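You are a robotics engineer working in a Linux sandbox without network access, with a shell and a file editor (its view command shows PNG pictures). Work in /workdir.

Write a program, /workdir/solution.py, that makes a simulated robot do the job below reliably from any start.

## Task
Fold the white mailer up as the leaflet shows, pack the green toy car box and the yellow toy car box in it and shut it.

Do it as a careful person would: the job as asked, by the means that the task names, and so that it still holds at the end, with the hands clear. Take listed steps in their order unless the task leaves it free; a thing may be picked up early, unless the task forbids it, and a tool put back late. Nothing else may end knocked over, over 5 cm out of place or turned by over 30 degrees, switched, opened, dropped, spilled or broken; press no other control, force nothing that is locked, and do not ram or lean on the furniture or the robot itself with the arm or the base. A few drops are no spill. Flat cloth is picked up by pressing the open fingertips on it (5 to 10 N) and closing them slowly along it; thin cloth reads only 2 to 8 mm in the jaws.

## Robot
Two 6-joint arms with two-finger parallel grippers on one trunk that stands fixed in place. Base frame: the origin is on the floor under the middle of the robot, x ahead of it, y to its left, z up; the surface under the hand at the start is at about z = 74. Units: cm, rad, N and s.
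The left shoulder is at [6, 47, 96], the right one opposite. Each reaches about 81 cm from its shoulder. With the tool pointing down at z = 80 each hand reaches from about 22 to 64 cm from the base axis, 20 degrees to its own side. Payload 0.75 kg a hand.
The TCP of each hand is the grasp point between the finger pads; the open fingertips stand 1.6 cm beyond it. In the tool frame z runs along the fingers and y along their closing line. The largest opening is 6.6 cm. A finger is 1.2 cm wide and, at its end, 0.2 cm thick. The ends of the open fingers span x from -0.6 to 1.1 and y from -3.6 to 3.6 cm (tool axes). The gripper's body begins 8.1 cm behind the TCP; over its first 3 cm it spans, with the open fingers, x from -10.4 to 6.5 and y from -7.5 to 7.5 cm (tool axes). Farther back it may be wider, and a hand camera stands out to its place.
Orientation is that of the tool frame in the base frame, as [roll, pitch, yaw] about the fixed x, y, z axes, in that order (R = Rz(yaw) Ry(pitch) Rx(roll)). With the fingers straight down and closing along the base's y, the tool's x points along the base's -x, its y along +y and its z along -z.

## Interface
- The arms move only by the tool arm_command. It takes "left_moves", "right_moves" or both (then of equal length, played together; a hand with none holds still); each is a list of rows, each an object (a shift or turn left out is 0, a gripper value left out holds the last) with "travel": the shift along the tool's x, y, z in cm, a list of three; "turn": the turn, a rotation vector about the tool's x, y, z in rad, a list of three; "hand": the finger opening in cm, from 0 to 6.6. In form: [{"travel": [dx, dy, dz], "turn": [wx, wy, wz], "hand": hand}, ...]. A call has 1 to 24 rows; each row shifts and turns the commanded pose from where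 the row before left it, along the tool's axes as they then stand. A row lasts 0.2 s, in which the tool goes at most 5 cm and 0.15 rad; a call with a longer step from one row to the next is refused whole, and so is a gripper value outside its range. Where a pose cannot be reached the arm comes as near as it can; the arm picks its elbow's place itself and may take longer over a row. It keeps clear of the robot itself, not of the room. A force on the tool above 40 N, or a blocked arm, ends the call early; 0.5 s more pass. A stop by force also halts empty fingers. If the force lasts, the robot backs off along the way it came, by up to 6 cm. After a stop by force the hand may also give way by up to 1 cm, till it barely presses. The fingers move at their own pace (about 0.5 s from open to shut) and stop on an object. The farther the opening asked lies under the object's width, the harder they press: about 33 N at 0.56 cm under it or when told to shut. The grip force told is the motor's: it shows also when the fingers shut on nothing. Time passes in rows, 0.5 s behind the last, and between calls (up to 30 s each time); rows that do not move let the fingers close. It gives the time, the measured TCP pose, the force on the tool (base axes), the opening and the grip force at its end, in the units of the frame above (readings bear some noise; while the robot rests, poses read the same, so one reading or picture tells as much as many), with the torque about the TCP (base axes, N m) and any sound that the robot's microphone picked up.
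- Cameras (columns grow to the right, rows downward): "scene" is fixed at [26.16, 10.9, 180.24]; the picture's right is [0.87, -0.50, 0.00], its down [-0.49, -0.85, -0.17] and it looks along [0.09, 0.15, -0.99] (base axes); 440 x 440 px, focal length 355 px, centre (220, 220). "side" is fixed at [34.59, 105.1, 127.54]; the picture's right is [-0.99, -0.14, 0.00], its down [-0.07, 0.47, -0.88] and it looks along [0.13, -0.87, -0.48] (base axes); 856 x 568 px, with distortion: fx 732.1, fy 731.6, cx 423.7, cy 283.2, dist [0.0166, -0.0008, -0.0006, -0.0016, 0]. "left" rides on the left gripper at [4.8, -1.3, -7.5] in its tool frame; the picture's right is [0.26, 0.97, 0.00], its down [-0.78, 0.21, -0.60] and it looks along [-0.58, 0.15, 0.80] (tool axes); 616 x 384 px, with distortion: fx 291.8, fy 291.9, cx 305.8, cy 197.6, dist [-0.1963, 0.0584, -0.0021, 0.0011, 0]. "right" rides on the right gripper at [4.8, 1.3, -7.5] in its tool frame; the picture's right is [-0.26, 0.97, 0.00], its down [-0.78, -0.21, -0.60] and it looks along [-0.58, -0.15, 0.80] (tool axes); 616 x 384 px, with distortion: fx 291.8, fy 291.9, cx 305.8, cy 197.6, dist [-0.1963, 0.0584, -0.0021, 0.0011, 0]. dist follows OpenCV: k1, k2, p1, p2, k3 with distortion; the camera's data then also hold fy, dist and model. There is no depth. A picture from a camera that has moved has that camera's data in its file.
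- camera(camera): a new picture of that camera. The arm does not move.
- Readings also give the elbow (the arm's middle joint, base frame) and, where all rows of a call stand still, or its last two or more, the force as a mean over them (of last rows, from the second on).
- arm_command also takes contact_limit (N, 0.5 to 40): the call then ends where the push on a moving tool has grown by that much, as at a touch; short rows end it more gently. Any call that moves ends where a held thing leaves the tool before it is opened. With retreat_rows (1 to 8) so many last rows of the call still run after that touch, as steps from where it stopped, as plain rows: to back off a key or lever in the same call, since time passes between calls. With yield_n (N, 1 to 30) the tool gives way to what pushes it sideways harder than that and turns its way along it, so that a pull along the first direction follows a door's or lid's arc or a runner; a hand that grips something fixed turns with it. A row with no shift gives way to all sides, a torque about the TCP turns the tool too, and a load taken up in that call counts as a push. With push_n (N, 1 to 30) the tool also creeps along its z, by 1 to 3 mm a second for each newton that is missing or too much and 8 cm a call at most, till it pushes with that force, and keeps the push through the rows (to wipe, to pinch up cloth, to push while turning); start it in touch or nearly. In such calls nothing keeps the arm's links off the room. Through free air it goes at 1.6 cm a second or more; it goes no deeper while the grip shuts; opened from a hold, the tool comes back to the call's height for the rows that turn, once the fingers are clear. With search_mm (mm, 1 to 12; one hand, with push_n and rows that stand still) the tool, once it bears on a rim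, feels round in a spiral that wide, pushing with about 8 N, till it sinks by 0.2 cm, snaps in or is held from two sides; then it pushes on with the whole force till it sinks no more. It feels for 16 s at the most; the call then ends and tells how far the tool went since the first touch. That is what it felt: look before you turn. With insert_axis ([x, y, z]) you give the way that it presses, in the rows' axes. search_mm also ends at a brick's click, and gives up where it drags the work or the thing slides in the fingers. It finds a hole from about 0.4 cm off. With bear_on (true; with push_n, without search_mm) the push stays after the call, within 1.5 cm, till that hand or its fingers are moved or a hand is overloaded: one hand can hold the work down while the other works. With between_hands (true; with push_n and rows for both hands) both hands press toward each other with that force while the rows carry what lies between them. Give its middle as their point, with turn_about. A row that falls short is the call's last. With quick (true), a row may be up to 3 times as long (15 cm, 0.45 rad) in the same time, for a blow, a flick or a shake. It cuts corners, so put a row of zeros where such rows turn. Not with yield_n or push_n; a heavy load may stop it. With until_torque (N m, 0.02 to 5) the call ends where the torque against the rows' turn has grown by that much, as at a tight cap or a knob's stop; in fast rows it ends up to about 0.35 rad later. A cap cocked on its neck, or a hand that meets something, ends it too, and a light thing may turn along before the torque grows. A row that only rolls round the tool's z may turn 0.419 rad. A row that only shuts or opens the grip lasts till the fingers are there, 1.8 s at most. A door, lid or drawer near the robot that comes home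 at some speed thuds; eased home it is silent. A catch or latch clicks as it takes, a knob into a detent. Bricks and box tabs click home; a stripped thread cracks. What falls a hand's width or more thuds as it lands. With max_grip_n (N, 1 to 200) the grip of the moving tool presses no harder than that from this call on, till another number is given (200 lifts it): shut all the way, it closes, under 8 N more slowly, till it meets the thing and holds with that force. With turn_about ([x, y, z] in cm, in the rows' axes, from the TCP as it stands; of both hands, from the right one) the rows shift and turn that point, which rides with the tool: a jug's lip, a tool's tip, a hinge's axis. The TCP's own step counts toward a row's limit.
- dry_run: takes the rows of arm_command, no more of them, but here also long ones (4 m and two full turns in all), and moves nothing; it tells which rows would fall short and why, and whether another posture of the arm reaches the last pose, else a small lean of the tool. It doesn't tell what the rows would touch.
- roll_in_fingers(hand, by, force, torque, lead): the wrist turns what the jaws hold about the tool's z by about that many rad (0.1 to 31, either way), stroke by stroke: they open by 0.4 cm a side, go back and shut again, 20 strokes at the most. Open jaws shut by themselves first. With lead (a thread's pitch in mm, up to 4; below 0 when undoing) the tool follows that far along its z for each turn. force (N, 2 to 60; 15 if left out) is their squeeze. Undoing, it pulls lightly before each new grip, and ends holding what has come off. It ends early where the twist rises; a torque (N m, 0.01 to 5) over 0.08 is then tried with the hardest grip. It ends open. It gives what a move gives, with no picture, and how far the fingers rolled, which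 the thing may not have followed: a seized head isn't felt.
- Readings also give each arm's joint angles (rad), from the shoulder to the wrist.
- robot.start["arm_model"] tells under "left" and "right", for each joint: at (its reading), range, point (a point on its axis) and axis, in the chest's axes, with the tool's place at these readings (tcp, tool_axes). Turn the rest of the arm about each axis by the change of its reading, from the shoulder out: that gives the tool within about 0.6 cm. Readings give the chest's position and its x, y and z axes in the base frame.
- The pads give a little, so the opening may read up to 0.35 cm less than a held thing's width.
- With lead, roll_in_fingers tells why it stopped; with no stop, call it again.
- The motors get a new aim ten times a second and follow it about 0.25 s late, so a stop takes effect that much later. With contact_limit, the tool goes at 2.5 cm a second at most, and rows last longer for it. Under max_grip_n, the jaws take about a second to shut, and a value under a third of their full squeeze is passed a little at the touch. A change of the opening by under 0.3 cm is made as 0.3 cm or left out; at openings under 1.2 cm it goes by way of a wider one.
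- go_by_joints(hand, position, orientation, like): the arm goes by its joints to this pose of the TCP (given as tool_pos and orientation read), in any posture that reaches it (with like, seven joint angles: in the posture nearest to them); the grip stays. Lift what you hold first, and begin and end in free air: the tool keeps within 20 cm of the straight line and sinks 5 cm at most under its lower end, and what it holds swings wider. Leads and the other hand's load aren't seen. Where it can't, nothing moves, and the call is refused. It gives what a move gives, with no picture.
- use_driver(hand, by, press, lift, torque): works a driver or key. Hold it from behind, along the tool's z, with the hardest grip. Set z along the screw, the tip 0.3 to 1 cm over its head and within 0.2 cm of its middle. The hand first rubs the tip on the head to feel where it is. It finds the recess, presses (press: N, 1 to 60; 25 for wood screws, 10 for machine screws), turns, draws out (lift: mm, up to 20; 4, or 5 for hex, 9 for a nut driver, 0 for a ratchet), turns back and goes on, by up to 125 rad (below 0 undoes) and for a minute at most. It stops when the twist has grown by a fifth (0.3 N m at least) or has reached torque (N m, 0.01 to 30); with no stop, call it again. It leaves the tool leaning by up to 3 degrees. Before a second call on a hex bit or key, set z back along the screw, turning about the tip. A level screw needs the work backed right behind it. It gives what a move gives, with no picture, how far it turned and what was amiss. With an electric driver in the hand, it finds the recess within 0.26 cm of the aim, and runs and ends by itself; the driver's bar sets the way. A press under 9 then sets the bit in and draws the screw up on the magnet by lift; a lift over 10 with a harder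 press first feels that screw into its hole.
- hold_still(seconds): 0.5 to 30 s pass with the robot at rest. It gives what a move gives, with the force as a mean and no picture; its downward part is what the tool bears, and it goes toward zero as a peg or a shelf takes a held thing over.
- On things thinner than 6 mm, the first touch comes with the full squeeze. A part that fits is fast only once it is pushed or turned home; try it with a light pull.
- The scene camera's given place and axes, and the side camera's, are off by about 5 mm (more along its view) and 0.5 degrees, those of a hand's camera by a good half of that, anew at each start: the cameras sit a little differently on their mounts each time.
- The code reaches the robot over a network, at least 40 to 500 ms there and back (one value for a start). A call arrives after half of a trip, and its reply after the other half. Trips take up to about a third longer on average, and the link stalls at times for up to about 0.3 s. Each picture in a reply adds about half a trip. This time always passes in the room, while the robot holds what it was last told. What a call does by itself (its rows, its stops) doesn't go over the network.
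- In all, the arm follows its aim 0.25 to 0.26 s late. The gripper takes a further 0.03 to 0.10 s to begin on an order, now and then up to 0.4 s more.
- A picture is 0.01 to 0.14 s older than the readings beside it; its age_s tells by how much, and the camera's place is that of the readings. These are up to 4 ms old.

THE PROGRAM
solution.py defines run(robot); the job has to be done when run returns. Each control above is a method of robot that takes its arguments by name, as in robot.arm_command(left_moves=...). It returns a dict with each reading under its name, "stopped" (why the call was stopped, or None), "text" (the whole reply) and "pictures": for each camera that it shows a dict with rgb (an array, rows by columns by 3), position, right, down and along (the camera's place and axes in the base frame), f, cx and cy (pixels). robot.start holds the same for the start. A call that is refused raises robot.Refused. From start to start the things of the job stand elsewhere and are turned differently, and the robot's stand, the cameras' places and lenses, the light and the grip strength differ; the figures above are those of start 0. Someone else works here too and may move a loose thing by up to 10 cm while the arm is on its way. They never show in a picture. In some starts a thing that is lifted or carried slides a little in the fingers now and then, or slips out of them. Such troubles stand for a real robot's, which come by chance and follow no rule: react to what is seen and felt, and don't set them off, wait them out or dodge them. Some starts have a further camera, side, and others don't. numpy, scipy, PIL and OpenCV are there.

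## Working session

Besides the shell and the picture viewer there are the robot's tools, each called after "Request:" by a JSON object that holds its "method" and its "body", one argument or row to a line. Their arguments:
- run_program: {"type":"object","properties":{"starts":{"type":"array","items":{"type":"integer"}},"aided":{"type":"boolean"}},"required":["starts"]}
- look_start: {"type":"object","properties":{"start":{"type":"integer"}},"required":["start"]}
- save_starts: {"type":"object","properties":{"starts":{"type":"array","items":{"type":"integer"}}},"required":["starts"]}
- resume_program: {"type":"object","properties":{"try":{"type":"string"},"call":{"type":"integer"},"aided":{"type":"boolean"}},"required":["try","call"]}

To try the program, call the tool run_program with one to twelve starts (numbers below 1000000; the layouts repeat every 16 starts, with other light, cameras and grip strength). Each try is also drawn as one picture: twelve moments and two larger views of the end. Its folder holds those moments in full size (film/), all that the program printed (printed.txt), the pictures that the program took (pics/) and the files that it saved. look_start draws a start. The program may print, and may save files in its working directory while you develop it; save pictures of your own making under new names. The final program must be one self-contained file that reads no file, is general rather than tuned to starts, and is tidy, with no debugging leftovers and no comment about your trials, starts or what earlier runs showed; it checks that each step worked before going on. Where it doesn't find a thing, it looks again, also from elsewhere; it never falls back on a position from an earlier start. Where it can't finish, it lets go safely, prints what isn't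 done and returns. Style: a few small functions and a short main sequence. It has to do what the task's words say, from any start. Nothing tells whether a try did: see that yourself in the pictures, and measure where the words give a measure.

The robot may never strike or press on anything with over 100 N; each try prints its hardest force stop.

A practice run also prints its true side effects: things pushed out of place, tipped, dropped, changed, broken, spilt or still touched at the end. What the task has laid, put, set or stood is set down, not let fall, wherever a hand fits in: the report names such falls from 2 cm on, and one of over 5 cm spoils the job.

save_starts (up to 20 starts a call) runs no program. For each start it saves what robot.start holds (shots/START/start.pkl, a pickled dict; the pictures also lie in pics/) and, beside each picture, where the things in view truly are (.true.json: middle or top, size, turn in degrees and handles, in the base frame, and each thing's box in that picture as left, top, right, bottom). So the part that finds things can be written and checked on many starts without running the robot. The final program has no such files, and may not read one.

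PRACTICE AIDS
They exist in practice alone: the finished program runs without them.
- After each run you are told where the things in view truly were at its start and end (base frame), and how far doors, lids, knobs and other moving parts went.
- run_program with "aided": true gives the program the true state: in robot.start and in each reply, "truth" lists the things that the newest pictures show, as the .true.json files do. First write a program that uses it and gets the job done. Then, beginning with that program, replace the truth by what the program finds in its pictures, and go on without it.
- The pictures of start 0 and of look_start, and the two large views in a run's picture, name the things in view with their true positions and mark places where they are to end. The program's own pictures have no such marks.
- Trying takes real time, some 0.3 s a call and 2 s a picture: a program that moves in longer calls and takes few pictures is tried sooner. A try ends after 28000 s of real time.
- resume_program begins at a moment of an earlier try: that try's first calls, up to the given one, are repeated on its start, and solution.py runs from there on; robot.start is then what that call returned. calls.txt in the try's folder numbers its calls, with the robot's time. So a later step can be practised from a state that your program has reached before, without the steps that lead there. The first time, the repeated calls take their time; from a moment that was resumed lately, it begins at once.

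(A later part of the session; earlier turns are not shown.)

View /workdir/view/scenes0.png

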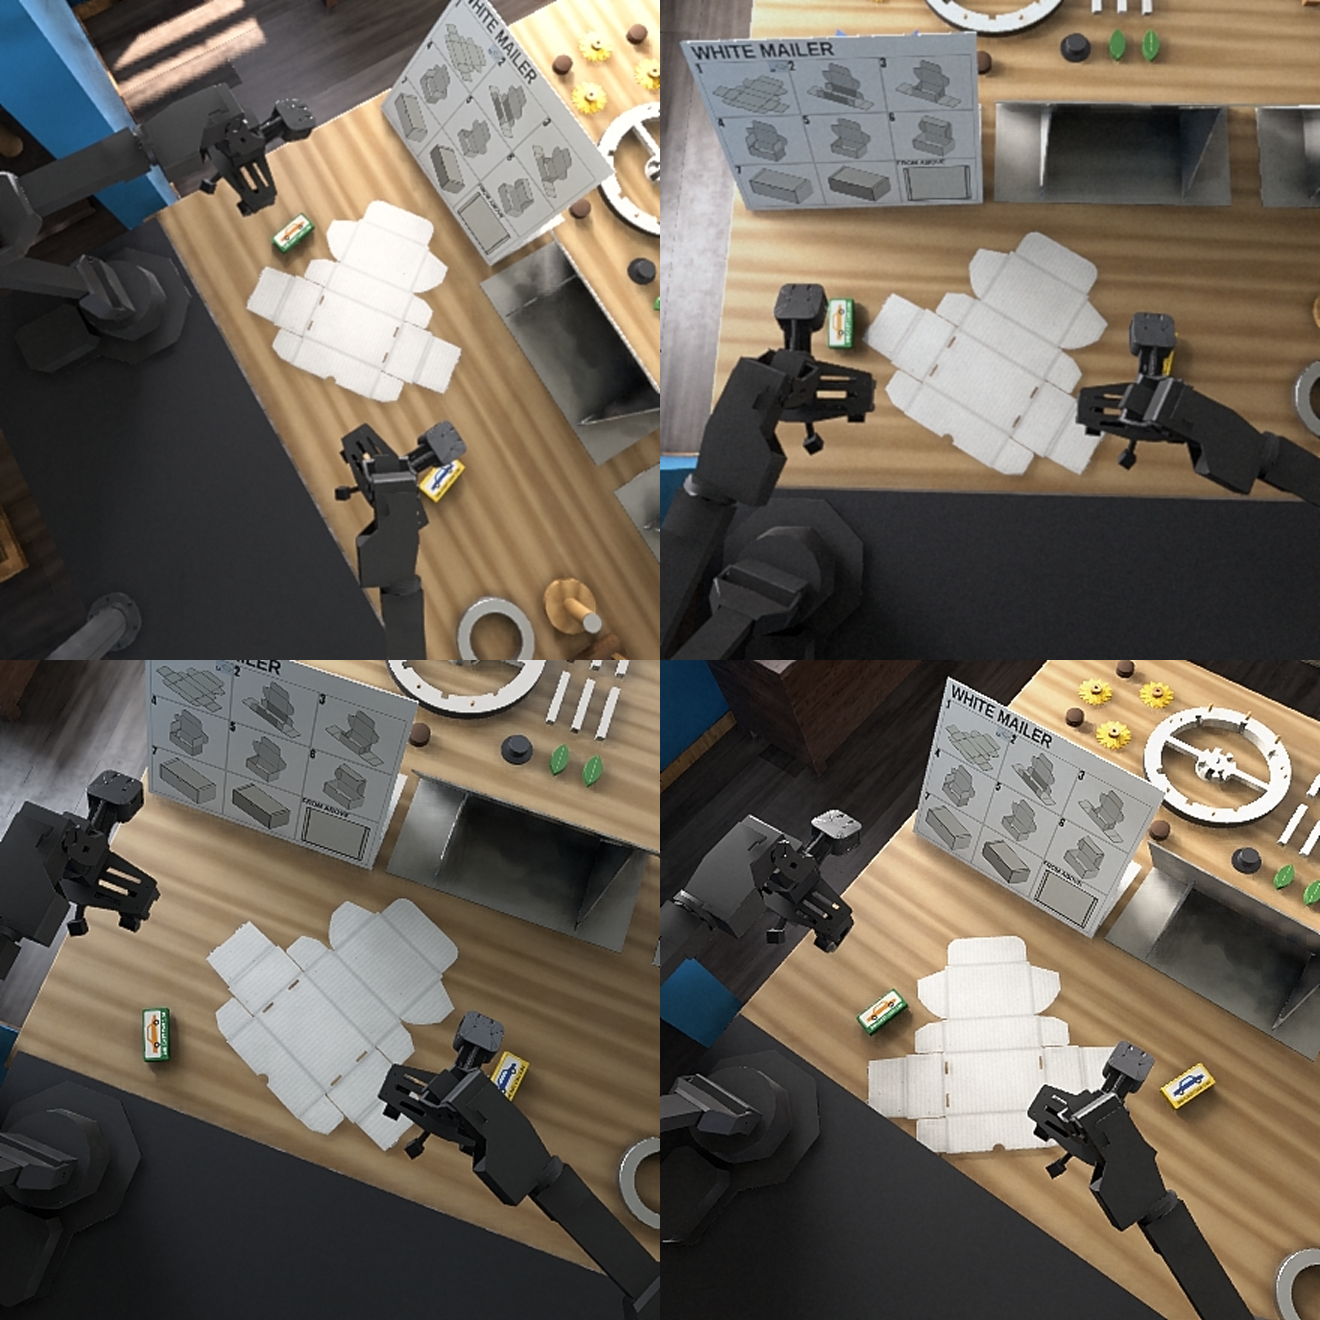

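View /workdir/view/scenes1.png

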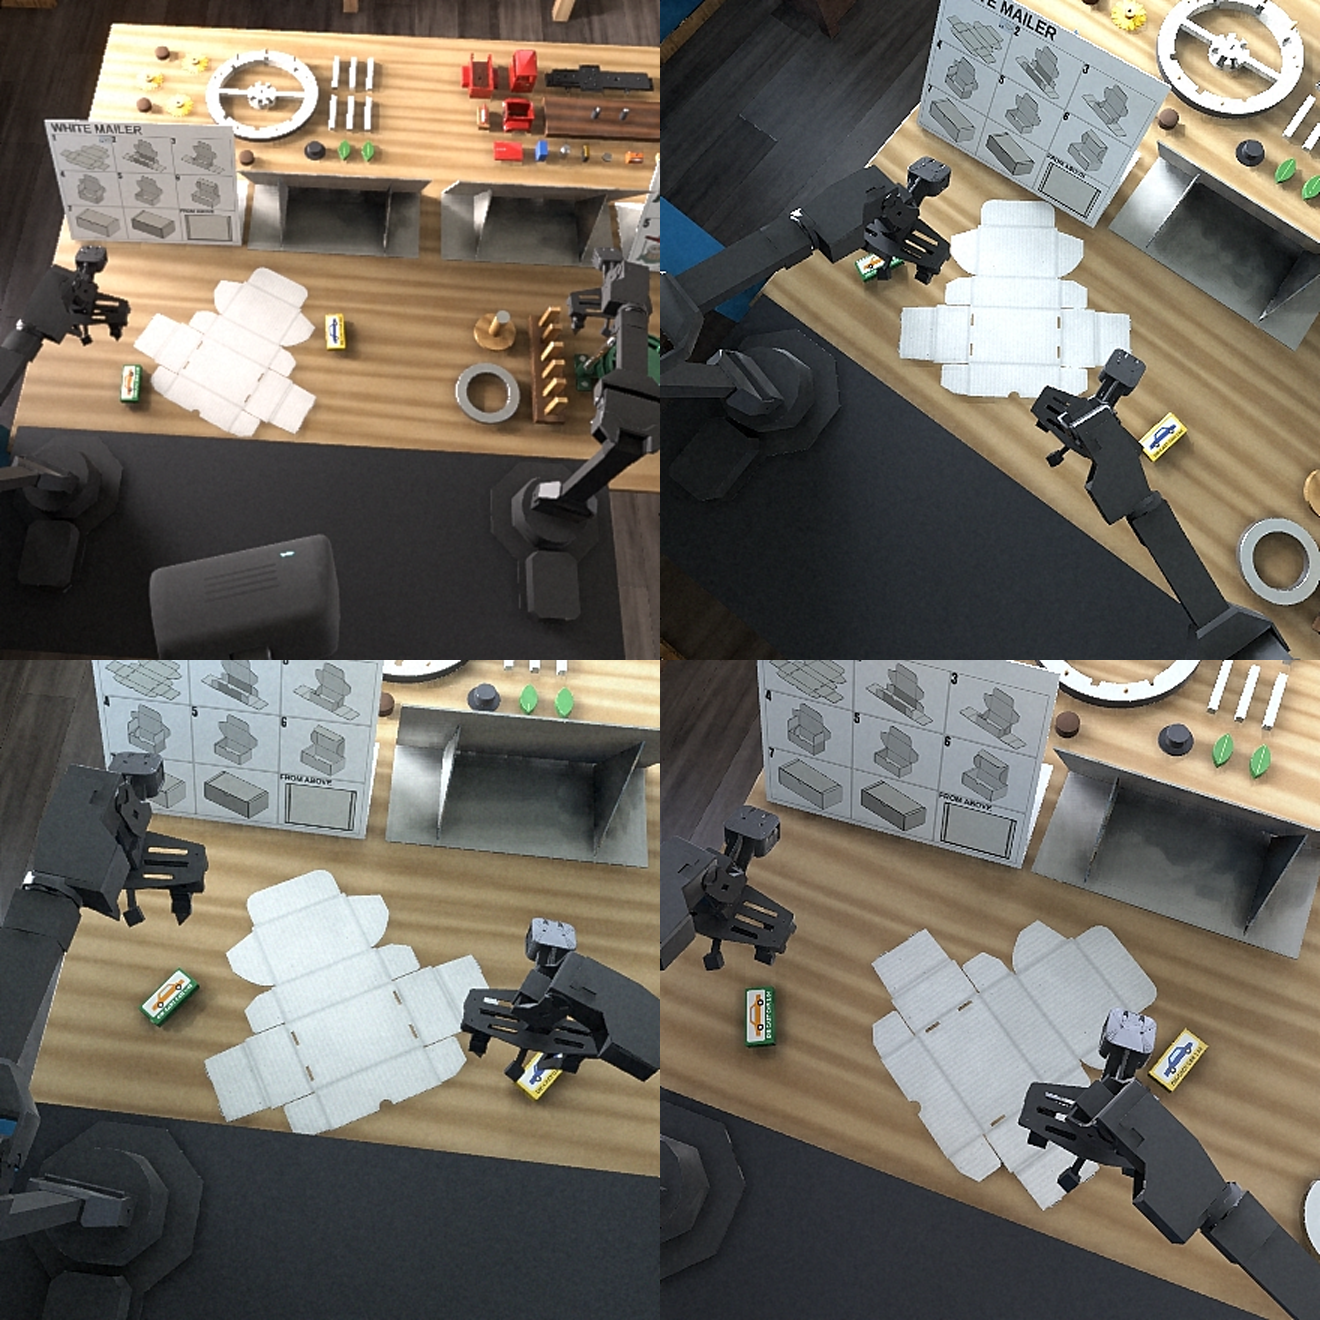

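View /workdir/view/scenes3.png

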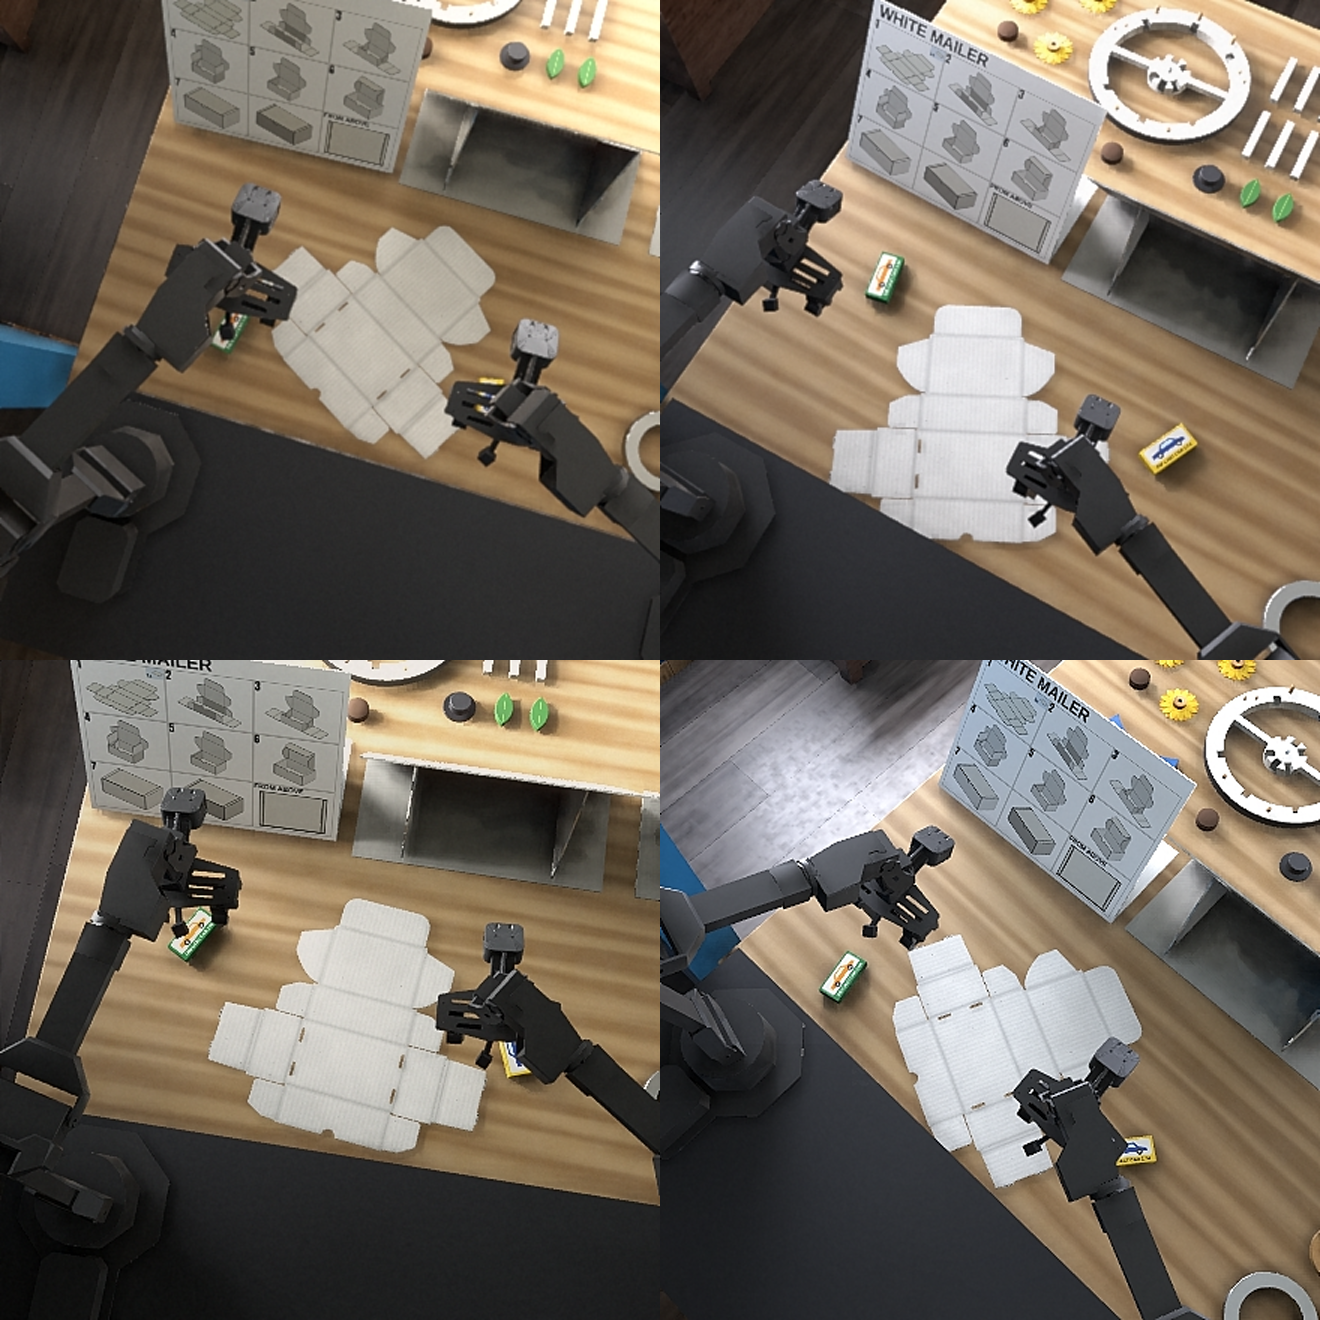

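```bash
cd /workdir; cat > solution.py <<'EOF'
import numpy as np, os, sys, time
from scipy.spatial.transform import Rotation as Rot

def pose(r, h):
    return np.array(r[h+'_tool_pos'],float), Rot.from_euler('xyz', r[h+'_orientation']).as_matrix()

def rows_to(p,R,p1,R1,hand=None,step=3.0,astep=0.12):
    w=Rot.from_matrix(R.T@R1).as_rotvec()
    n=max(1,int(np.ceil(max(np.linalg.norm(p1-p)/step,np.linalg.norm(w)/astep))))
    rows=[];Rc=R
    for i in range(n):
        row={'travel':list(Rc.T@(p1-p)/n),'turn':list(w/n)}
        if hand is not None: row['hand']=hand
        rows.append(row); Rc=Rc@Rot.from_rotvec(w/n).as_matrix()
    return rows

def run(robot):
    print(os.getcwd(), sys.version, os.listdir('.'), os.path.exists('/workdir/shots'))
    print([a for a in dir(robot) if not a.startswith('_')])
    r=robot.start
    D=np.diag([-1.,1,-1])
    def go(h,p1,R1,hand=None):
        nonlocal r
        p,R=pose(r,h)
        rows=rows_to(p,R,np.array(p1,float),R1,hand)
        t=time.time()
        r=robot.arm_command(**{h+'_moves':rows})
        print('time',time.time()-t, list(r['pictures']))
        print(r['text'])
    go('left',[52,47,108],Rot.from_euler('y',-0.25).as_matrix()@D)
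    c=robot.camera(camera='left'); print(c.keys(), c['text'])
    go('left',[58,47,103],Rot.from_euler('y',-0.45).as_matrix()@D)
    robot.camera(camera='left')
    go('left',[58,40,103],Rot.from_euler('y',-0.45).as_matrix()@D)
    robot.camera(camera='left')
    go('left',[42,26,98],Rot.from_euler('y',0.6).as_matrix()@D)
    robot.camera(camera='left')
    robot.camera(camera='scene')
    robot.camera(camera='side')
    print(robot.dry_run(left_moves=[{'travel':[0,0,30]},{'travel':[60,0,0]}]))
EOF
```

```text
(no output)
```

Request:
{"method": "run_program", "body": {
  "starts": [0],
  "aided": true
}}

```text
start 0: the program ran to its end; ended at 11 s after 11 calls; force stops 0; side effects: none; picture: runs/002_start0/film.png
truly, at the start (base frame, cm): white mailer middle [40.4, 23.9, 74.1], turned -54.0 degrees; green toy car box middle [39.7, 47.3, 74.9], turned 12.0 degrees; white mailer inside top [40.7, 24.2, 74.3], turned -54.0 degrees; yellow toy car box middle [40.3, -9.4, 74.9], turned 19.0 degrees; white mailer right front ear middle [40.1, 10.3, 74.1], turned to -0.0 degrees (shut 90.0, open 0.0); white mailer left inner wall middle [29.3, 38.9, 74.1], turned to 0.0 degrees (shut 90.0, open 0.0); white mailer left wall top middle [31.3, 36.2, 74.1], turned to 0.0 degrees (shut 90.0, open 0.0); white mailer front wall middle [33.6, 18.9, 74.1], turned to 0.0 degrees (shut 90.0, open 0.0); white mailer left back ear middle [40.6, 37.6, 74.1], turned to 0.0 degrees (shut 90.0, open 0.0); white mailer left outer wall middle [33.3, 33.5, 74.1], turned to -0.0 degrees (shut 90.0, open 0.0); white mailer left lid wing middle [48.0, 41.9, 74.1], turned to 0.0 degrees (shut 90.0, open 0.0); white mailer right outer wall middle [47.4,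 14.4, 74.1], turned to -0.0 degrees (shut 90.0, open 0.0); white mailer right wall top middle [49.4, 11.6, 74.1], turned to 0.0 degrees (shut 90.0, open 0.0); white mailer right inner wall middle [51.4, 9.0, 74.1], turned to 0.0 degrees (shut 90.0, open 0.0); white mailer left front ear middle [27.2, 27.8, 74.1], turned to -0.0 degrees (shut 90.0, open 0.0); white mailer back wall middle [47.2, 29.0, 74.1], turned to -0.0 degrees (shut 90.0, open 0.0)
truly, at the end (base frame, cm): white mailer middle [40.4, 23.9, 74.1], turned -54.0 degrees; green toy car box middle [39.7, 47.3, 74.9], turned 12.0 degrees; white mailer inside top [40.7, 24.2, 74.3], turned -54.0 degrees; yellow toy car box middle [40.3, -9.4, 74.9], turned 19.0 degrees; white mailer back wall middle [47.2, 29.0, 74.1], turned to -0.0 degrees (shut 90.0, open 0.0); white mailer left back ear middle [40.6, 37.6, 74.1], turned to 0.0 degrees (shut 90.0, open 0.0); white mailer left outer wall middle [33.3, 33.5, 74.1], turned to -0.0 degrees (shut 90.0, open 0.0); white mailer front wall middle [33.6, 18.9, 74.1], turned to 0.0 degrees (shut 90.0, open 0.0); white mailer right back ear middle [53.5, 20.1, 74.1], turned to 0.0 degrees (shut 90.0, open 0.0); white mailer right outer wall middle [47.4, 14.4, 74.1], turned to -0.0 degrees (shut 90.0, open 0.0); white mailer lid middle [53.8, 33.9, 74.1], turned to -0.0 degrees (shut 90.0, open 0.0); white mailer left wall top middle [31.3, 36.2, 74.1], turned to 0.0 degrees (shut 90.0, open 0.0); white mailer left front ear middle [27.2, 27.8, 74.1], turned to -0.0 degrees (shut 90.0, open 0.0); white mailer left lid wing middle [48.0, 41.9, 74.1], turned to 0.0 degrees (shut 90.0, open 0.0); white mailer right wall top middle [49.4, 11.6, 74.1], turned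 to 0.0 degrees (shut 90.0, open 0.0); white mailer right front ear middle [40.1, 10.3, 74.1], turned to -0.0 degrees (shut 90.0, open 0.0)
truly, parts that move: white mailer right front ear turns from 90 (shut) to 0 (open) degrees: -0 at the start, -0 to -0 on the way, -0 at the end; white mailer left inner wall turns from 90 (shut) to 0 (open) degrees: 0 at the start, 0 to 0 on the way, 0 at the end; white mailer left wall top turns from 90 (shut) to 0 (open) degrees: 0 at the start, 0 to 0 on the way, 0 at the end; white mailer front wall turns from 90 (shut) to 0 (open) degrees: 0 at the start, 0 to 0 on the way, 0 at the end; white mailer left back ear turns from 90 (shut) to 0 (open) degrees: 0 at the start, 0 to 0 on the way, 0 at the end; white mailer left outer wall turns from 90 (shut) to 0 (open) degrees: -0 at the start, -0 to -0 on the way, -0 at the end; white mailer left lid wing turns from 90 (shut) to 0 (open) degrees: 0 at the start, 0 to 0 on the way, 0 at the end; white mailer right outer wall turns from 90 (shut) to 0 (open) degrees: -0 at the start, -0 to -0 on the way, -0 at the end
name': 'yellow toy car box', 'centre': [40.3, -9.4, 74.9], 'size': [8.5, 4.0, 1.8], 'yaw': 19.0, 'tilt': 0, 'foot_top_z': [74.0, 75.8]}, {'name': 'white mailer back wall', 'centre': [47.2, 29.0, 74.1], 'moves': 'turns', 'axis': [0.59, -0.8, 0.0], 'pivot': [44.7, 27.2, 74.1], 'now': -0.0, 'shut_open': [90.0, 0.0]}, {'name': 'white mailer left back ear', 'centre': [40.6, 37.6, 74.1], 'handles': [[39.2, 38.9, 74.1]], 'moves': 'turns', 'axis': [0.8, 0.59, 0.0], 'pivot': [42.2, 35.8, 74.1], 'now': 0.0, 'shut_open': [90.0, 0.0]}, {'name': 'white mailer left outer wall', 'centre': [33.3, 33.5, 74.1], 'moves': 'turns', 'axis': [0.8, 0.59, 0.0], 'pivot': [35.1, 31.1, 74.1], 'now':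 -0.0, 'shut_open': [90.0, 0.0]}, {'name': 'white mailer front wall', 'centre': [33.6, 18.9, 74.1], 'moves': 'turns', 'axis': [-0.59, 0.8, 0.0], 'pivot': [36.0, 20.7, 74.1], 'now': 0.0, 'shut_open': [90.0, 0.0]}, {'name': 'white mailer right back ear', 'centre': [53.5, 20.1, 74.1], 'handles': [[54.3, 18.4, 74.1]], 'moves': 'turns', 'axis': [-0.8, -0.59, 0.0], 'pivot': [52.3, 22.2, 74.1], 'now': 0.0, 'shut_open': [90.0, 0.0]}, {'name': 'white mailer right outer wall', 'centre': [47.4, 14.4, 74.1], 'moves': 'turns', 'axis': [-0.8, -0.59, 0.0], 'pivot': [45.6, 16.8, 74.1], 'now': -0.0, 'shut_open': [90.0, 0.0]}, {'name': 'white mailer lid', 'centre': [53.8, 33.9, 74.1], 'moves': 'turns', 'axis': [0.59, -0.8, 0.0], 'pivot': [49.6, 30.8, 74.1], 'now': -0.0, 'shut_open': [90.0, 0.0]}, {'name': 'white mailer left wall top', 'centre': [31.3, 36.2, 74.1], 'moves': 'turns', 'axis': [0.8, 0.59, 0.0], 'pivot': [31.5, 36.0, 74.1], 'now': 0.0, 'shut_open': [90.0, 0.0]}, {'name': 'white mailer left front ear', 'centre': [27.2, 27.8, 74.1], 'handles': [[26.5, 29.5, 74.1]], 'moves': 'turns', 'axis': [0.8, 0.59, 0.0], 'pivot': [28.5, 25.7, 74.1], 'now': -0.0, 'shut_open': [90.0, 0.0]}, {'name': 'white mailer left lid wing', 'centre': [48.0, 41.9, 74.1], 'handles': [[47.5, 44.3, 74.1]], 'moves': 'turns', 'axis': [0.8, 0.59, 0.0], 'pivot': [49.1, 40.0, 74.1], 'now': 0.0, 'shut_open': [90.0, 0.0]}, {'name': 'white mailer right wall top', 'centre': [49.4, 11.6, 74.1], 'moves': 'turns', 'axis': [-0.8, -0.59, 0.0], 'pivot': [49.2, 11.9, 74.1], 'now': 0.0, 'shut_open': [90.0, 0.0]}, {'name': 'white mailer right front ear', 'centre': [40.1, 10.3, 74.1], 'handles': [[41.5, 9.0, 74.1]], 'moves': 'turns', 'axis': [-0.8, -0.59, 0.0], 'pivot': [38.5, 12.1, 74.1], 'now': -0.0, 'shut_open': [90.0, 0.0]}],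 'pictures': {}}
```

```bash
cd /workdir; ls runs/002_start0 runs/002_start0/pics; cut -c1-400 runs/002_start0/printed.txt | head -40; tail -1 runs/002_start0/printed.txt | cut -c1-900; cat runs/002_start0/calls.txt | cut -c1-200
```

```text
runs/002_start0:
calls.txt
film
film.png
pics
printed.txt
solution.py

runs/002_start0/pics:
000_left.json
000_left.png
000_right.json
000_right.png
000_scene.json
000_scene.png
000_side.json
000_side.png
002_left.json
002_left.png
004_left.json
004_left.png
007_left.json
007_left.png
009_left.json
009_left.png
010_scene.json
010_scene.png
011_side.json
011_side.png
/workdir/runs/002_start0 3.13.15 (main, Aug  5 2026, 12:25:43) [GCC 15.3.0] ['.link', 'solution.py', 'printed.txt', 'pics'] True
['Refused', 'start']
time 0.9582653045654297 []
t: 2.1
left_tool_pos: [51.78, 47.18, 107.64]
left_orientation: [3.138, 0.239, -3.141]
left_contact_force: [-6.8, 1.0, -3.4]
left_moment: [0.02, -0.01, -0.08]
left_width: 6.6
left_gripper_force: 0.1
left_joint angles: [-0.002, 0.178, 0.0, 1.307, -0.003, 1.419, -0.003]
left_elbow: [17.21, 46.99, 124.51]
right_tool_pos: [28.65, 0.37, 99.1]
right_orientation: [-3.121, -0.011, -3.131]
right_contact_force: [-0.7, -0.4, -0.1]
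right_moment: [0.03, 0.01, 0.0]
right_width: 6.6
right_gripper_force: 0.0
right_joint angles: [1.124, 0.663, 0.0, 0.805, 0.002, 1.698, 1.112]
right_elbow: [16.01, -26.12, 115.99]
left joints allow a turn about the tool's z of: [2.967, -2.967]
chest position: [-0.01, 0.01, 96.0]
chest axes: [[1.0, 0.0, 0.0], [0.0, 1.0, 0.0], [0.0, 0.0, 1.0]]
dict_keys(['stopped', 'text', 'taken', 'truth', 'pictures']) taken
time 0.6509575843811035 []
t: 4.0
left_tool_pos: [58.17, 46.99, 103.63]
left_orientation: [-3.139, 0.455, -3.14]
left_contact_force: [1.0, -0.4, 2.1]
left_moment: [0.05, 0.09, -0.02]
left_width: 6.6
left_gripper_force: 0.0
left_joint angles: [0.0, 0.258, 0.0, 1.375, 0.002, 1.052, 0.0]
left_elbow: [19.4, 47.0, 123.51]
right_tool_pos: [28.65, 0.37, 99.1]
right_orientation: [-3.121, -0.011, -3.131]
right_contact_force: [-0.2, -0.8, 0.6]
right_moment: [0.05, 0.04, -0.01]
right_width: 6.6
right_gripper_force: 0.1
{'stopped': None, 'text': "left hand would fall short: row 2 (row 2: the arm would meet the robot's body; short by 51.9 cm and 0.0 rad; another posture of the arm reaches the last pose)", 'left hand would fall short': "row 2 (row 2: the arm would meet the robot's body; short by 51.9 cm and 0.0 rad; another posture of the arm reaches the last pose)", 'truth': [{'name': 'white mailer', 'centre': [40.4, 23.9, 74.1], 'size': [17.6, 10.8, 0.3], 'yaw': -54.0, 'tilt': 0, 'foot_top_z': [74.0, 74.3]}, {'name': 'green toy car box', 'centre': [39.7, 47.3, 74.9], 'size': [8.5, 4.0, 1.8], 'yaw': 12.0, 'tilt': 0, 'foot_top_z': [74.0, 75.8]}, {'name': 'white mailer inside', 'top': [40.7, 24.2, 74.3], 'size': [13.2, 8.1], 'yaw': -54.0}, {'name': 'yellow toy car box', 'centre': [40.3, -9.4, 74.9], 'size': [8.5, 4.0, 1.8], 'yaw': 19.0, 'tilt': 0, 'foot_top_z': [74.0, 75.8]}, {'name':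 'white mailer back wa
1 2.1 s arm_command
2 2.5 s camera
3 4.0 s arm_command
4 4.4 s camera
5 5.9 s arm_command
6 6.2 s camera
7 9.0 s arm_command
8 9.4 s camera
9 9.9 s camera
10 10.4 s camera
11 10.8 s dry_run
```

```bash
cd /workdir; python3 -c "
import cv2, numpy as np
a=[cv2.imread(f'runs/002_start0/pics/{n}_left.png')[::-1,::-1] for n in ('002','004','007','009')]
cv2.imwrite('view/a.png',cv2.resize(np.vstack([np.hstack(a[:2]),np.hstack(a[2:])]),None,fx=1.5,fy=1.5,interpolation=cv2.INTER_CUBIC))
"
```

```text
(no output)
```

View /workdir/view/a.png

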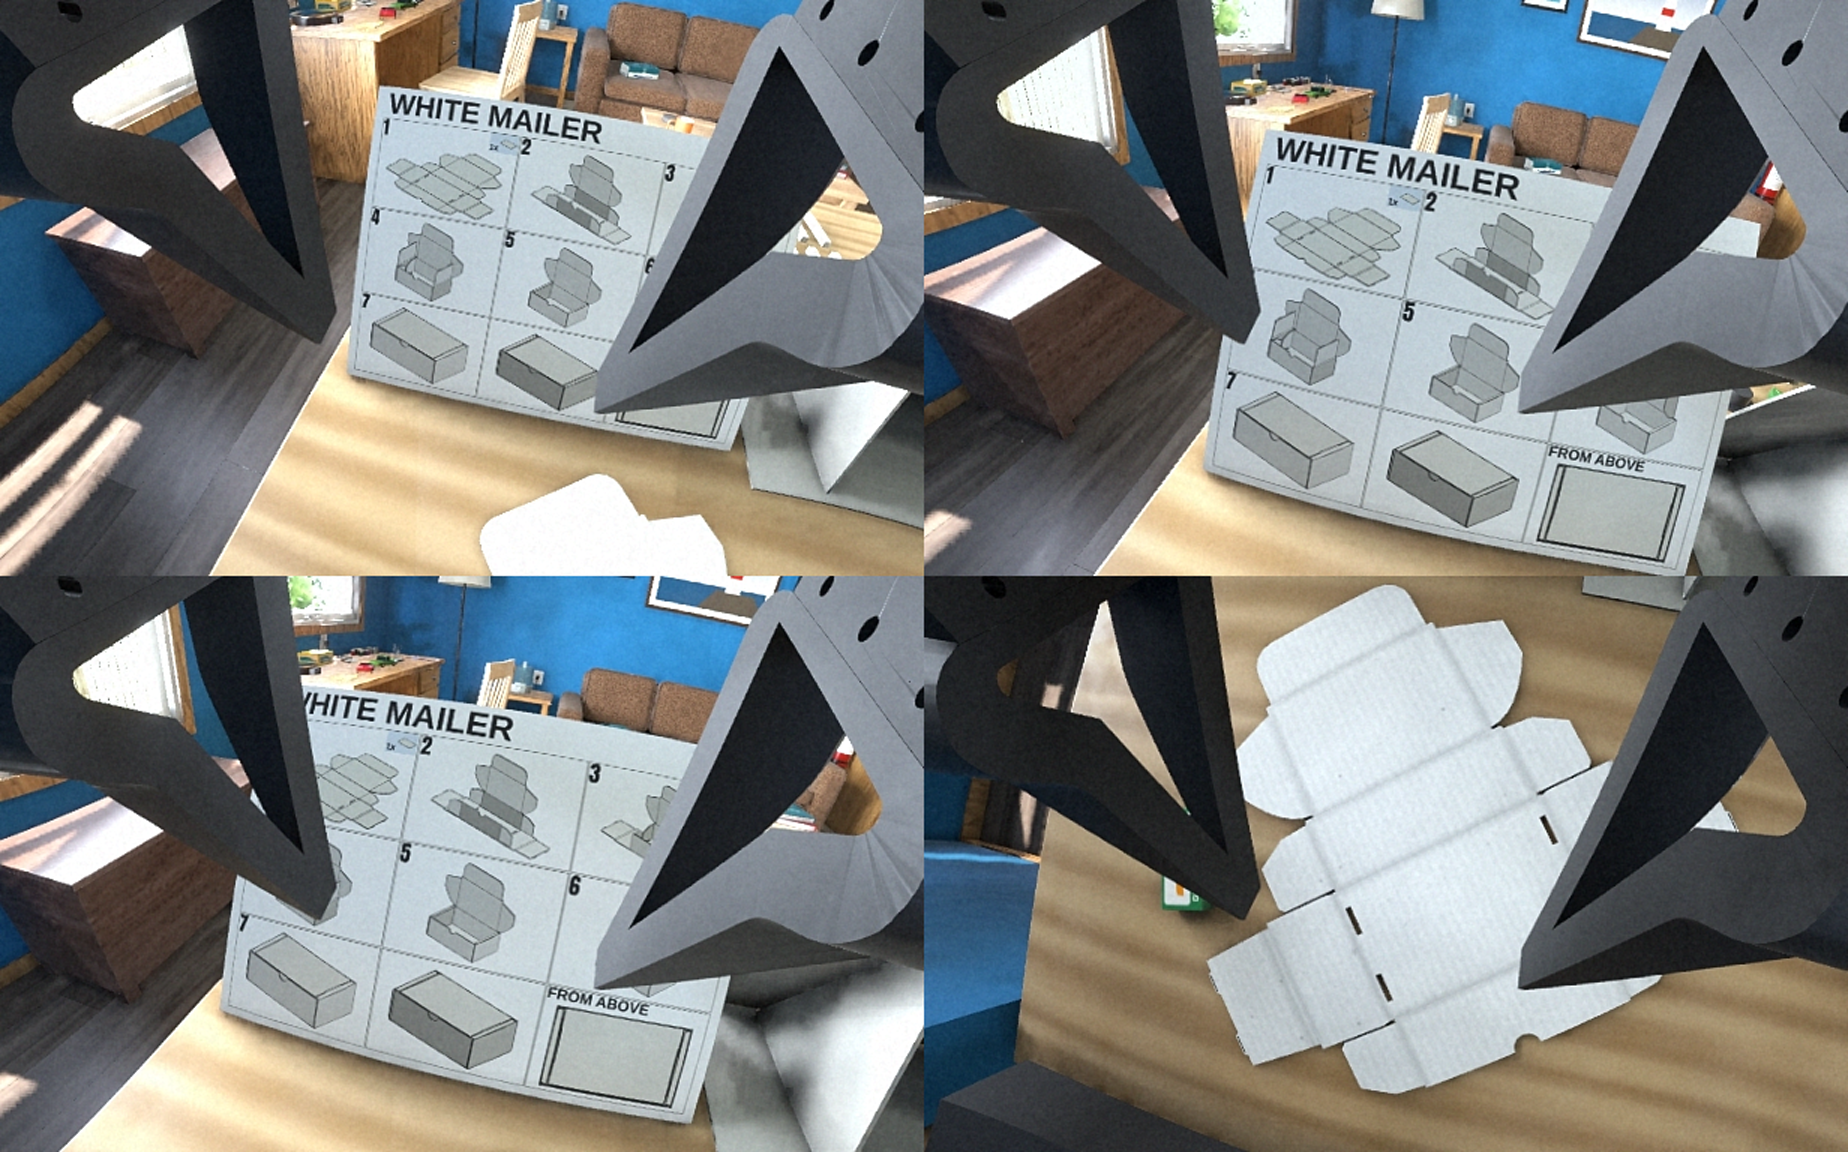

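```bash
cd /workdir; mkdir -p dev; cat > dev/geom0.py <<'EOF'
import json,glob,numpy as np,collections
from scipy.optimize import least_squares
S=[]
for s in range(16):
    th={}
    for f in glob.glob(f'shots/{s}/pics/*.true.json'):
        for t in json.load(open(f))['things']: th[t['name']]=t
    m=th['white mailer']; pts={}
    for n,t in th.items():
        if n.startswith('white mailer') and 'pivot' in t:
            n=n[13:]
            pts[n+' piv']=t['pivot']; pts[n+' cen']=t['centre']
            for i,h in enumerate(t.get('handles',[])): pts[n+' h%d'%i]=h
    pts['c']=m['centre']
    S.append((m['centre'][:2],np.radians(m['yaw']),pts))
names=sorted({k for s in S for k in s[2]})
def f(x):
    P=x[:48].reshape(16,3);L=x[48:].reshape(-1,2);r=[]
    for (c,y,pts),p in zip(S,P):
        R=np.array([[np.cos(p[2]),-np.sin(p[2])],[np.sin(p[2]),np.cos(p[2])]])
        for k,v in pts.items(): r+=list(R@L[names.index(k)]+p[:2]-v[:2])
        r.append(5*(p[2]-y))
    r+=list(100*L[names.index('c')])
    return r
x0=np.r_[np.ravel([[*c,y] for c,y,_ in S]),np.zeros(2*len(names))]
o=least_squares(f,x0)
for n,l in zip(names,o.x[48:].reshape(-1,2)): print(n,l.round(2),sum(n in s[2] for s in S))
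np.save('dev/startposes.npy',o.x[:48].reshape(16,3))
EOF
python3 dev/geom0.py
```

```text
back wall cen [-0.02  8.47] 12
back wall piv [-0.    5.39] 12
c [0. 0.] 16
front wall cen [-0.01 -8.43] 15
front wall piv [-0.01 -5.4 ] 15
left back ear cen [-10.88   8.32] 9
left back ear h0 [-12.72   7.92] 9
left back ear piv [-8.49  8.52] 9
left front ear cen [-10.88  -8.32] 15
left front ear h0 [-12.69  -7.92] 15
left front ear piv [-8.5  -8.54] 15
left inner wall cen [-1.862e+01 -1.000e-02] 15
left inner wall h0 [-20.85  -0.  ] 15
left inner wall piv [-1.562e+01 -1.000e-02] 15
left lid wing cen [-9.96 16.77] 6
left lid wing h0 [-12.1   17.84] 6
left lid wing piv [-7.71 16.57] 6
left outer wall cen [-1.192e+01  1.000e-02] 13
left outer wall piv [-8.83 -0.  ] 13
left wall top cen [-1.529e+01 -1.000e-02] 14
left wall top piv [-14.95  -0.  ] 14
lid cen [-0.02 16.73] 3
lid piv [-0.03 11.5 ] 3
right back ear cen [10.86  8.31] 13
right back ear h0 [12.69  7.93] 13
right back ear piv [8.48 8.52] 13
right front ear cen [10.86 -8.32] 15
right front ear h0 [12.67 -7.93] 15
right front ear piv [ 8.48 -8.53] 15
right inner wall cen [18.61 -0.  ] 15
right inner wall h0 [20.82  0.  ] 15
right inner wall piv [ 1.56e+01 -1.00e-02] 15
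right lid wing cen [ 9.92 16.77] 9
right lid wing h0 [12.08 17.85] 9
right lid wing piv [ 7.69 16.58] 9
right outer wall cen [1.189e+01 1.000e-02] 15
right outer wall piv [8.82 0.02] 15
right wall top cen [15.28  0.  ] 15
right wall top piv [ 1.494e+01 -1.000e-02] 15
```

```bash
cd /workdir; cat > dev/lib.py <<'EOF'
import numpy as np, json, time
from scipy.spatial.transform import Rotation as Rot
np.set_printoptions(precision=2,suppress=True,linewidth=200)
D=np.diag([-1.,1,-1])
def rz(a): return Rot.from_euler('z',a,degrees=True).as_matrix()
def ry(a): return Rot.from_euler('y',a,degrees=True).as_matrix()
def rx(a): return Rot.from_euler('x',a,degrees=True).as_matrix()
def pose(r,h):
    return np.array(r[h+'_tool_pos'],float), Rot.from_euler('xyz', r[h+'_orientation']).as_matrix()
def rows_to(p,R,p1,R1,hand=None,step=3.0,astep=0.12,n=None):
    w=Rot.from_matrix(R.T@R1).as_rotvec()
    if n is None: n=max(1,int(np.ceil(max(np.linalg.norm(p1-p)/step,np.linalg.norm(w)/astep))))
    rows=[];Rc=R
    for i in range(n):
        row={'travel':[float(v) for v in Rc.T@(p1-p)/n],'turn':[float(v) for v in w/n]}
        if hand is not None: row['hand']=hand
        rows.append(row); Rc=Rc@Rot.from_rotvec(w/n).as_matrix()
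    return rows
EOF
cat > solution.py <<'EOF'
import sys; sys.path.insert(0,'/workdir/dev')
from lib import *
def run(robot):
    r=robot.start
    def show(h,tag=''):
        print(tag,'t',r['t'],r[h+'_tool_pos'],r[h+'_orientation'],'F',r[h+'_contact_force'],'w',r[h+'_width'],r['stopped'])
    def go(h,p1,R1,hand=None,step=3,**kw):
        nonlocal r
        p,R=pose(r,h)
        rows=rows_to(p,R,np.array(p1,float),R1,hand,step)
        r=robot.arm_command(**{h+'_moves':rows},**kw)
        show(h,str(p1))
    def rel(h,d,n=1,**kw):
        nonlocal r
        p,R=pose(r,h)
        r=robot.arm_command(**{h+'_moves':[{'travel':list(R.T@np.array(d,float)/n)}]*n},**kw)
        show(h,'rel'+str(d))
    go('right',[35,-25,105],D)
    # leaflet close-ups
    for p in ([62,52,100],[62,42,100],[64,36,100]):
        go('left',p,ry(-12)@D)
        robot.camera(camera='left')
    go('left',[45,45,100],D)
    # blank close-ups
    for p in ([36,34,86],[40,22,86],[48,34,86],[46,22,86],[33,22,86]):
        go('left',p,ry(25)@D)
        robot.camera(camera='left')
    go('left',[30,58,90],D,0)
    robot.camera(camera='side');robot.camera(camera='left')
    go('left',[30,58,90],rz(-90)@D,0)
    robot.camera(camera='side')
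    go('left',[30,58,90],rz(-90)@D,6.6)
    robot.camera(camera='side')
    go('left',[30,55,80],D,0)
    for i in range(12): rel('left',[0,0,-0.5])
    for i in range(3): rel('left',[0,0,0])
    print(r['text'])
    for i in range(6): rel('left',[0,0,0.5])
    for i in range(5): rel('left',[0,0.2,0])
    for i in range(5): rel('left',[0,-0.2,0])
    for i in range(5): rel('left',[0.2,0,0])
    for i in range(5): rel('left',[-0.2,0,0])
    rel('left',[0,0,-4],8,contact_limit=3)
    print(r['text'])
    rel('left',[0,0,0])
    rel('left',[0,0,0],5,push_n=5)
    print(r['text'])
    rel('left',[0,0,5],2)
EOF
```

```text
(no output)
```

Request:
{"method": "run_program", "body": {
  "starts": [0]
}}

```text
start 0: the program ran to its end; ended at 85 s after 71 calls; force stops 1, the hardest at 40 N; side effects: none; picture: runs/003_start0/film.png
truly, at the start (base frame, cm): white mailer middle [40.4, 23.9, 74.1], turned -54.0 degrees; green toy car box middle [39.7, 47.3, 74.9], turned 12.0 degrees; white mailer inside top [40.7, 24.2, 74.3], turned -54.0 degrees; yellow toy car box middle [40.3, -9.4, 74.9], turned 19.0 degrees; white mailer right front ear middle [40.1, 10.3, 74.1], turned to -0.0 degrees (shut 90.0, open 0.0); white mailer left inner wall middle [29.3, 38.9, 74.1], turned to 0.0 degrees (shut 90.0, open 0.0); white mailer left wall top middle [31.3, 36.2, 74.1], turned to 0.0 degrees (shut 90.0, open 0.0); white mailer front wall middle [33.6, 18.9, 74.1], turned to 0.0 degrees (shut 90.0, open 0.0); white mailer left back ear middle [40.6, 37.6, 74.1], turned to 0.0 degrees (shut 90.0, open 0.0); white mailer left outer wall middle [33.3, 33.5, 74.1], turned to -0.0 degrees (shut 90.0, open 0.0); white mailer left lid wing middle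 [48.0, 41.9, 74.1], turned to 0.0 degrees (shut 90.0, open 0.0); white mailer right outer wall middle [47.4, 14.4, 74.1], turned to -0.0 degrees (shut 90.0, open 0.0); white mailer right wall top middle [49.4, 11.6, 74.1], turned to 0.0 degrees (shut 90.0, open 0.0); white mailer right inner wall middle [51.4, 9.0, 74.1], turned to 0.0 degrees (shut 90.0, open 0.0); white mailer left front ear middle [27.2, 27.8, 74.1], turned to -0.0 degrees (shut 90.0, open 0.0); white mailer back wall middle [47.2, 29.0, 74.1], turned to -0.0 degrees (shut 90.0, open 0.0)
truly, at the end (base frame, cm): white mailer middle [40.4, 23.9, 74.1], turned -54.0 degrees; green toy car box middle [39.7, 47.3, 74.9], turned 12.0 degrees; white mailer inside top [40.7, 24.2, 74.3], turned -54.0 degrees; yellow toy car box middle [40.3, -9.4, 74.9], turned 19.0 degrees; white mailer left inner wall middle [29.3, 38.9, 74.1], turned to 0.0 degrees (shut 90.0, open 0.0); white mailer left wall top middle [31.3, 36.2, 74.1], turned to 0.0 degrees (shut 90.0, open 0.0); white mailer left back ear middle [40.6, 37.6, 74.1], turned to 0.0 degrees (shut 90.0, open 0.0); white mailer left outer wall middle [33.3, 33.5, 74.1], turned to -0.0 degrees (shut 90.0, open 0.0); white mailer left lid wing middle [48.0, 41.9, 74.1], turned to 0.0 degrees (shut 90.0, open 0.0); white mailer left front ear middle [27.2, 27.8, 74.1], turned to -0.0 degrees (shut 90.0, open 0.0); white mailer back wall middle [47.2, 29.0, 74.1], turned to -0.0 degrees (shut 90.0, open 0.0); white mailer lid middle [53.8, 33.9, 74.1], turned to -0.0 degrees (shut 90.0, open 0.0); basket hoop middle [33.5, -38.5, 74.8], turned -90.0 degrees; white mailer tuck flap middle [60.2, 38.6, 74.1], turned to -0.0 degrees (shut 90.0, open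 0.0); press plunger middle [48.5, -40.7, 78.7], turned -90.0 degrees; white mailer front wall middle [33.6, 18.9, 74.1], turned to 0.0 degrees (shut 90.0, open 0.0)
truly, parts that move: white mailer right front ear turns from 90 (shut) to 0 (open) degrees: -0 at the start, -0 to -0 on the way, -0 at the end; white mailer left inner wall turns from 90 (shut) to 0 (open) degrees: 0 at the start, 0 to 0 on the way, 0 at the end; white mailer left wall top turns from 90 (shut) to 0 (open) degrees: 0 at the start, 0 to 0 on the way, 0 at the end; white mailer front wall turns from 90 (shut) to 0 (open) degrees: 0 at the start, 0 to 0 on the way, 0 at the end; white mailer left back ear turns from 90 (shut) to 0 (open) degrees: 0 at the start, 0 to 0 on the way, 0 at the end; white mailer left outer wall turns from 90 (shut) to 0 (open) degrees: -0 at the start, -0 to -0 on the way, -0 at the end; white mailer left lid wing turns from 90 (shut) to 0 (open) degrees: 0 at the start, 0 to 0 on the way, 0 at the end; white mailer right outer wall turns from 90 (shut) to 0 (open) degrees: -0 at the start, -0 to -0 on the way, -0 at the end
ne
rel[-0.2, 0, 0] t 78.8 [30.77, 55.19, 77.96] [3.136, 0.014, 3.141] F [3.8, 1.0, -4.1] w 0.0 None
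rel[0, 0, -4] t 81.2 [30.93, 55.24, 75.62] [3.133, 0.026, -3.141] F [1.0, -1.1, 6.0] w 0.0 stopped in row 8 (left hand): the force on the tool changed by as much as was asked; the commanded pose now lies on the row's line, as far along as the tool got
t: 81.2
left_tool_pos: [30.93, 55.24, 75.62]
left_orientation: [3.133, 0.026, -3.141]
left_contact_force: [1.0, -1.1, 6.0]
left_moment: [-0.02, 0.06, 0.03]
left_width: 0.0
left_gripper_force: 0.1
left_joint angles: [-0.319, 0.279, 0.0, 2.461, 0.0, 0.375, -0.319]
left_elbow: [19.3, 51.42, 123.2]
right_tool_pos: [34.88, -24.92, 104.98]
right_orientation: [3.135, -0.009, 3.14]
right_contact_force: [0.7, -0.9, -0.1]
right_moment: [0.06, -0.04, 0.01]
right_width: 6.6
right_gripper_force: 0.1
right_joint angles: [0.648, 0.016, 0.0, 1.587, 0.01, 1.541, 0.648]
right_elbow: [11.09, -43.09, 125.9]
left joints allow a turn about the tool's z of: [2.618, -3.316]
chest position: [-0.02, -0.0, 96.0]
chest axes: [[1.0, 0.0, 0.0001], [0.0, 1.0, 0.0002], [-0.0001, -0.0002, 1.0]]
stops so far: 1, the hardest at 40 N
stopped in row 8 (left hand): the force on the tool changed by as much as was asked; the commanded pose now lies on the row's line, as far along as the tool got
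rel[0, 0, 0] t 82.2 [30.93, 55.23, 75.63] [3.129, 0.025, 3.138] F [2.9, -0.8, 1.4] w 0.0 None
rel[0, 0, 0] t 84.0 [30.94, 55.24, 75.61] [3.129, 0.026, 3.138] F [-2.7, -2.2, 12.9] w 0.0 None
t: 84.0
left_tool_pos: [30.94, 55.24, 75.61]
left_orientation: [3.129, 0.026, 3.138]
left_contact_force: [-2.7, -2.2, 12.9]
left_mean force: [-0.42, -1.41, 8.38]
left_moment: [-0.1, 0.11, 0.01]
left_width: 0.0
left_gripper_force: 0.3
left_joint angles: [-0.316, 0.279, 0.0, 2.461, -0.01, 0.374, -0.309]
left_elbow: [19.31, 51.29, 123.21]
right_tool_pos: [34.88, -24.92, 104.98]
right_orientation: [3.135, -0.009, 3.14]
right_contact_force: [0.3, 0.3, -1.3]
right_mean force: [-0.22, -0.03, -0.61]
right_moment: [0.07, -0.02, 0.03]
right_width: 6.6
right_gripper_force: 0.1
right_joint angles: [0.648, 0.016, 0.0, 1.587, 0.01, 1.541, 0.648]
right_elbow: [11.09, -43.09, 125.9]
left joints allow a turn about the tool's z of: [2.618, -3.316]
chest position: [-0.02, -0.01, 96.0]
chest axes: [[1.0, 0.0, 0.0002], [0.0, 1.0, 0.0003], [-0.0002, -0.0003, 1.0]]
stops so far: 1, the hardest at 40 N
rel[0, 0, 5] t 85.2 [30.32, 55.17, 79.82] [3.133, 0.004, 3.14] F [-0.6, -1.1, -3.4] w 0.0 None
```

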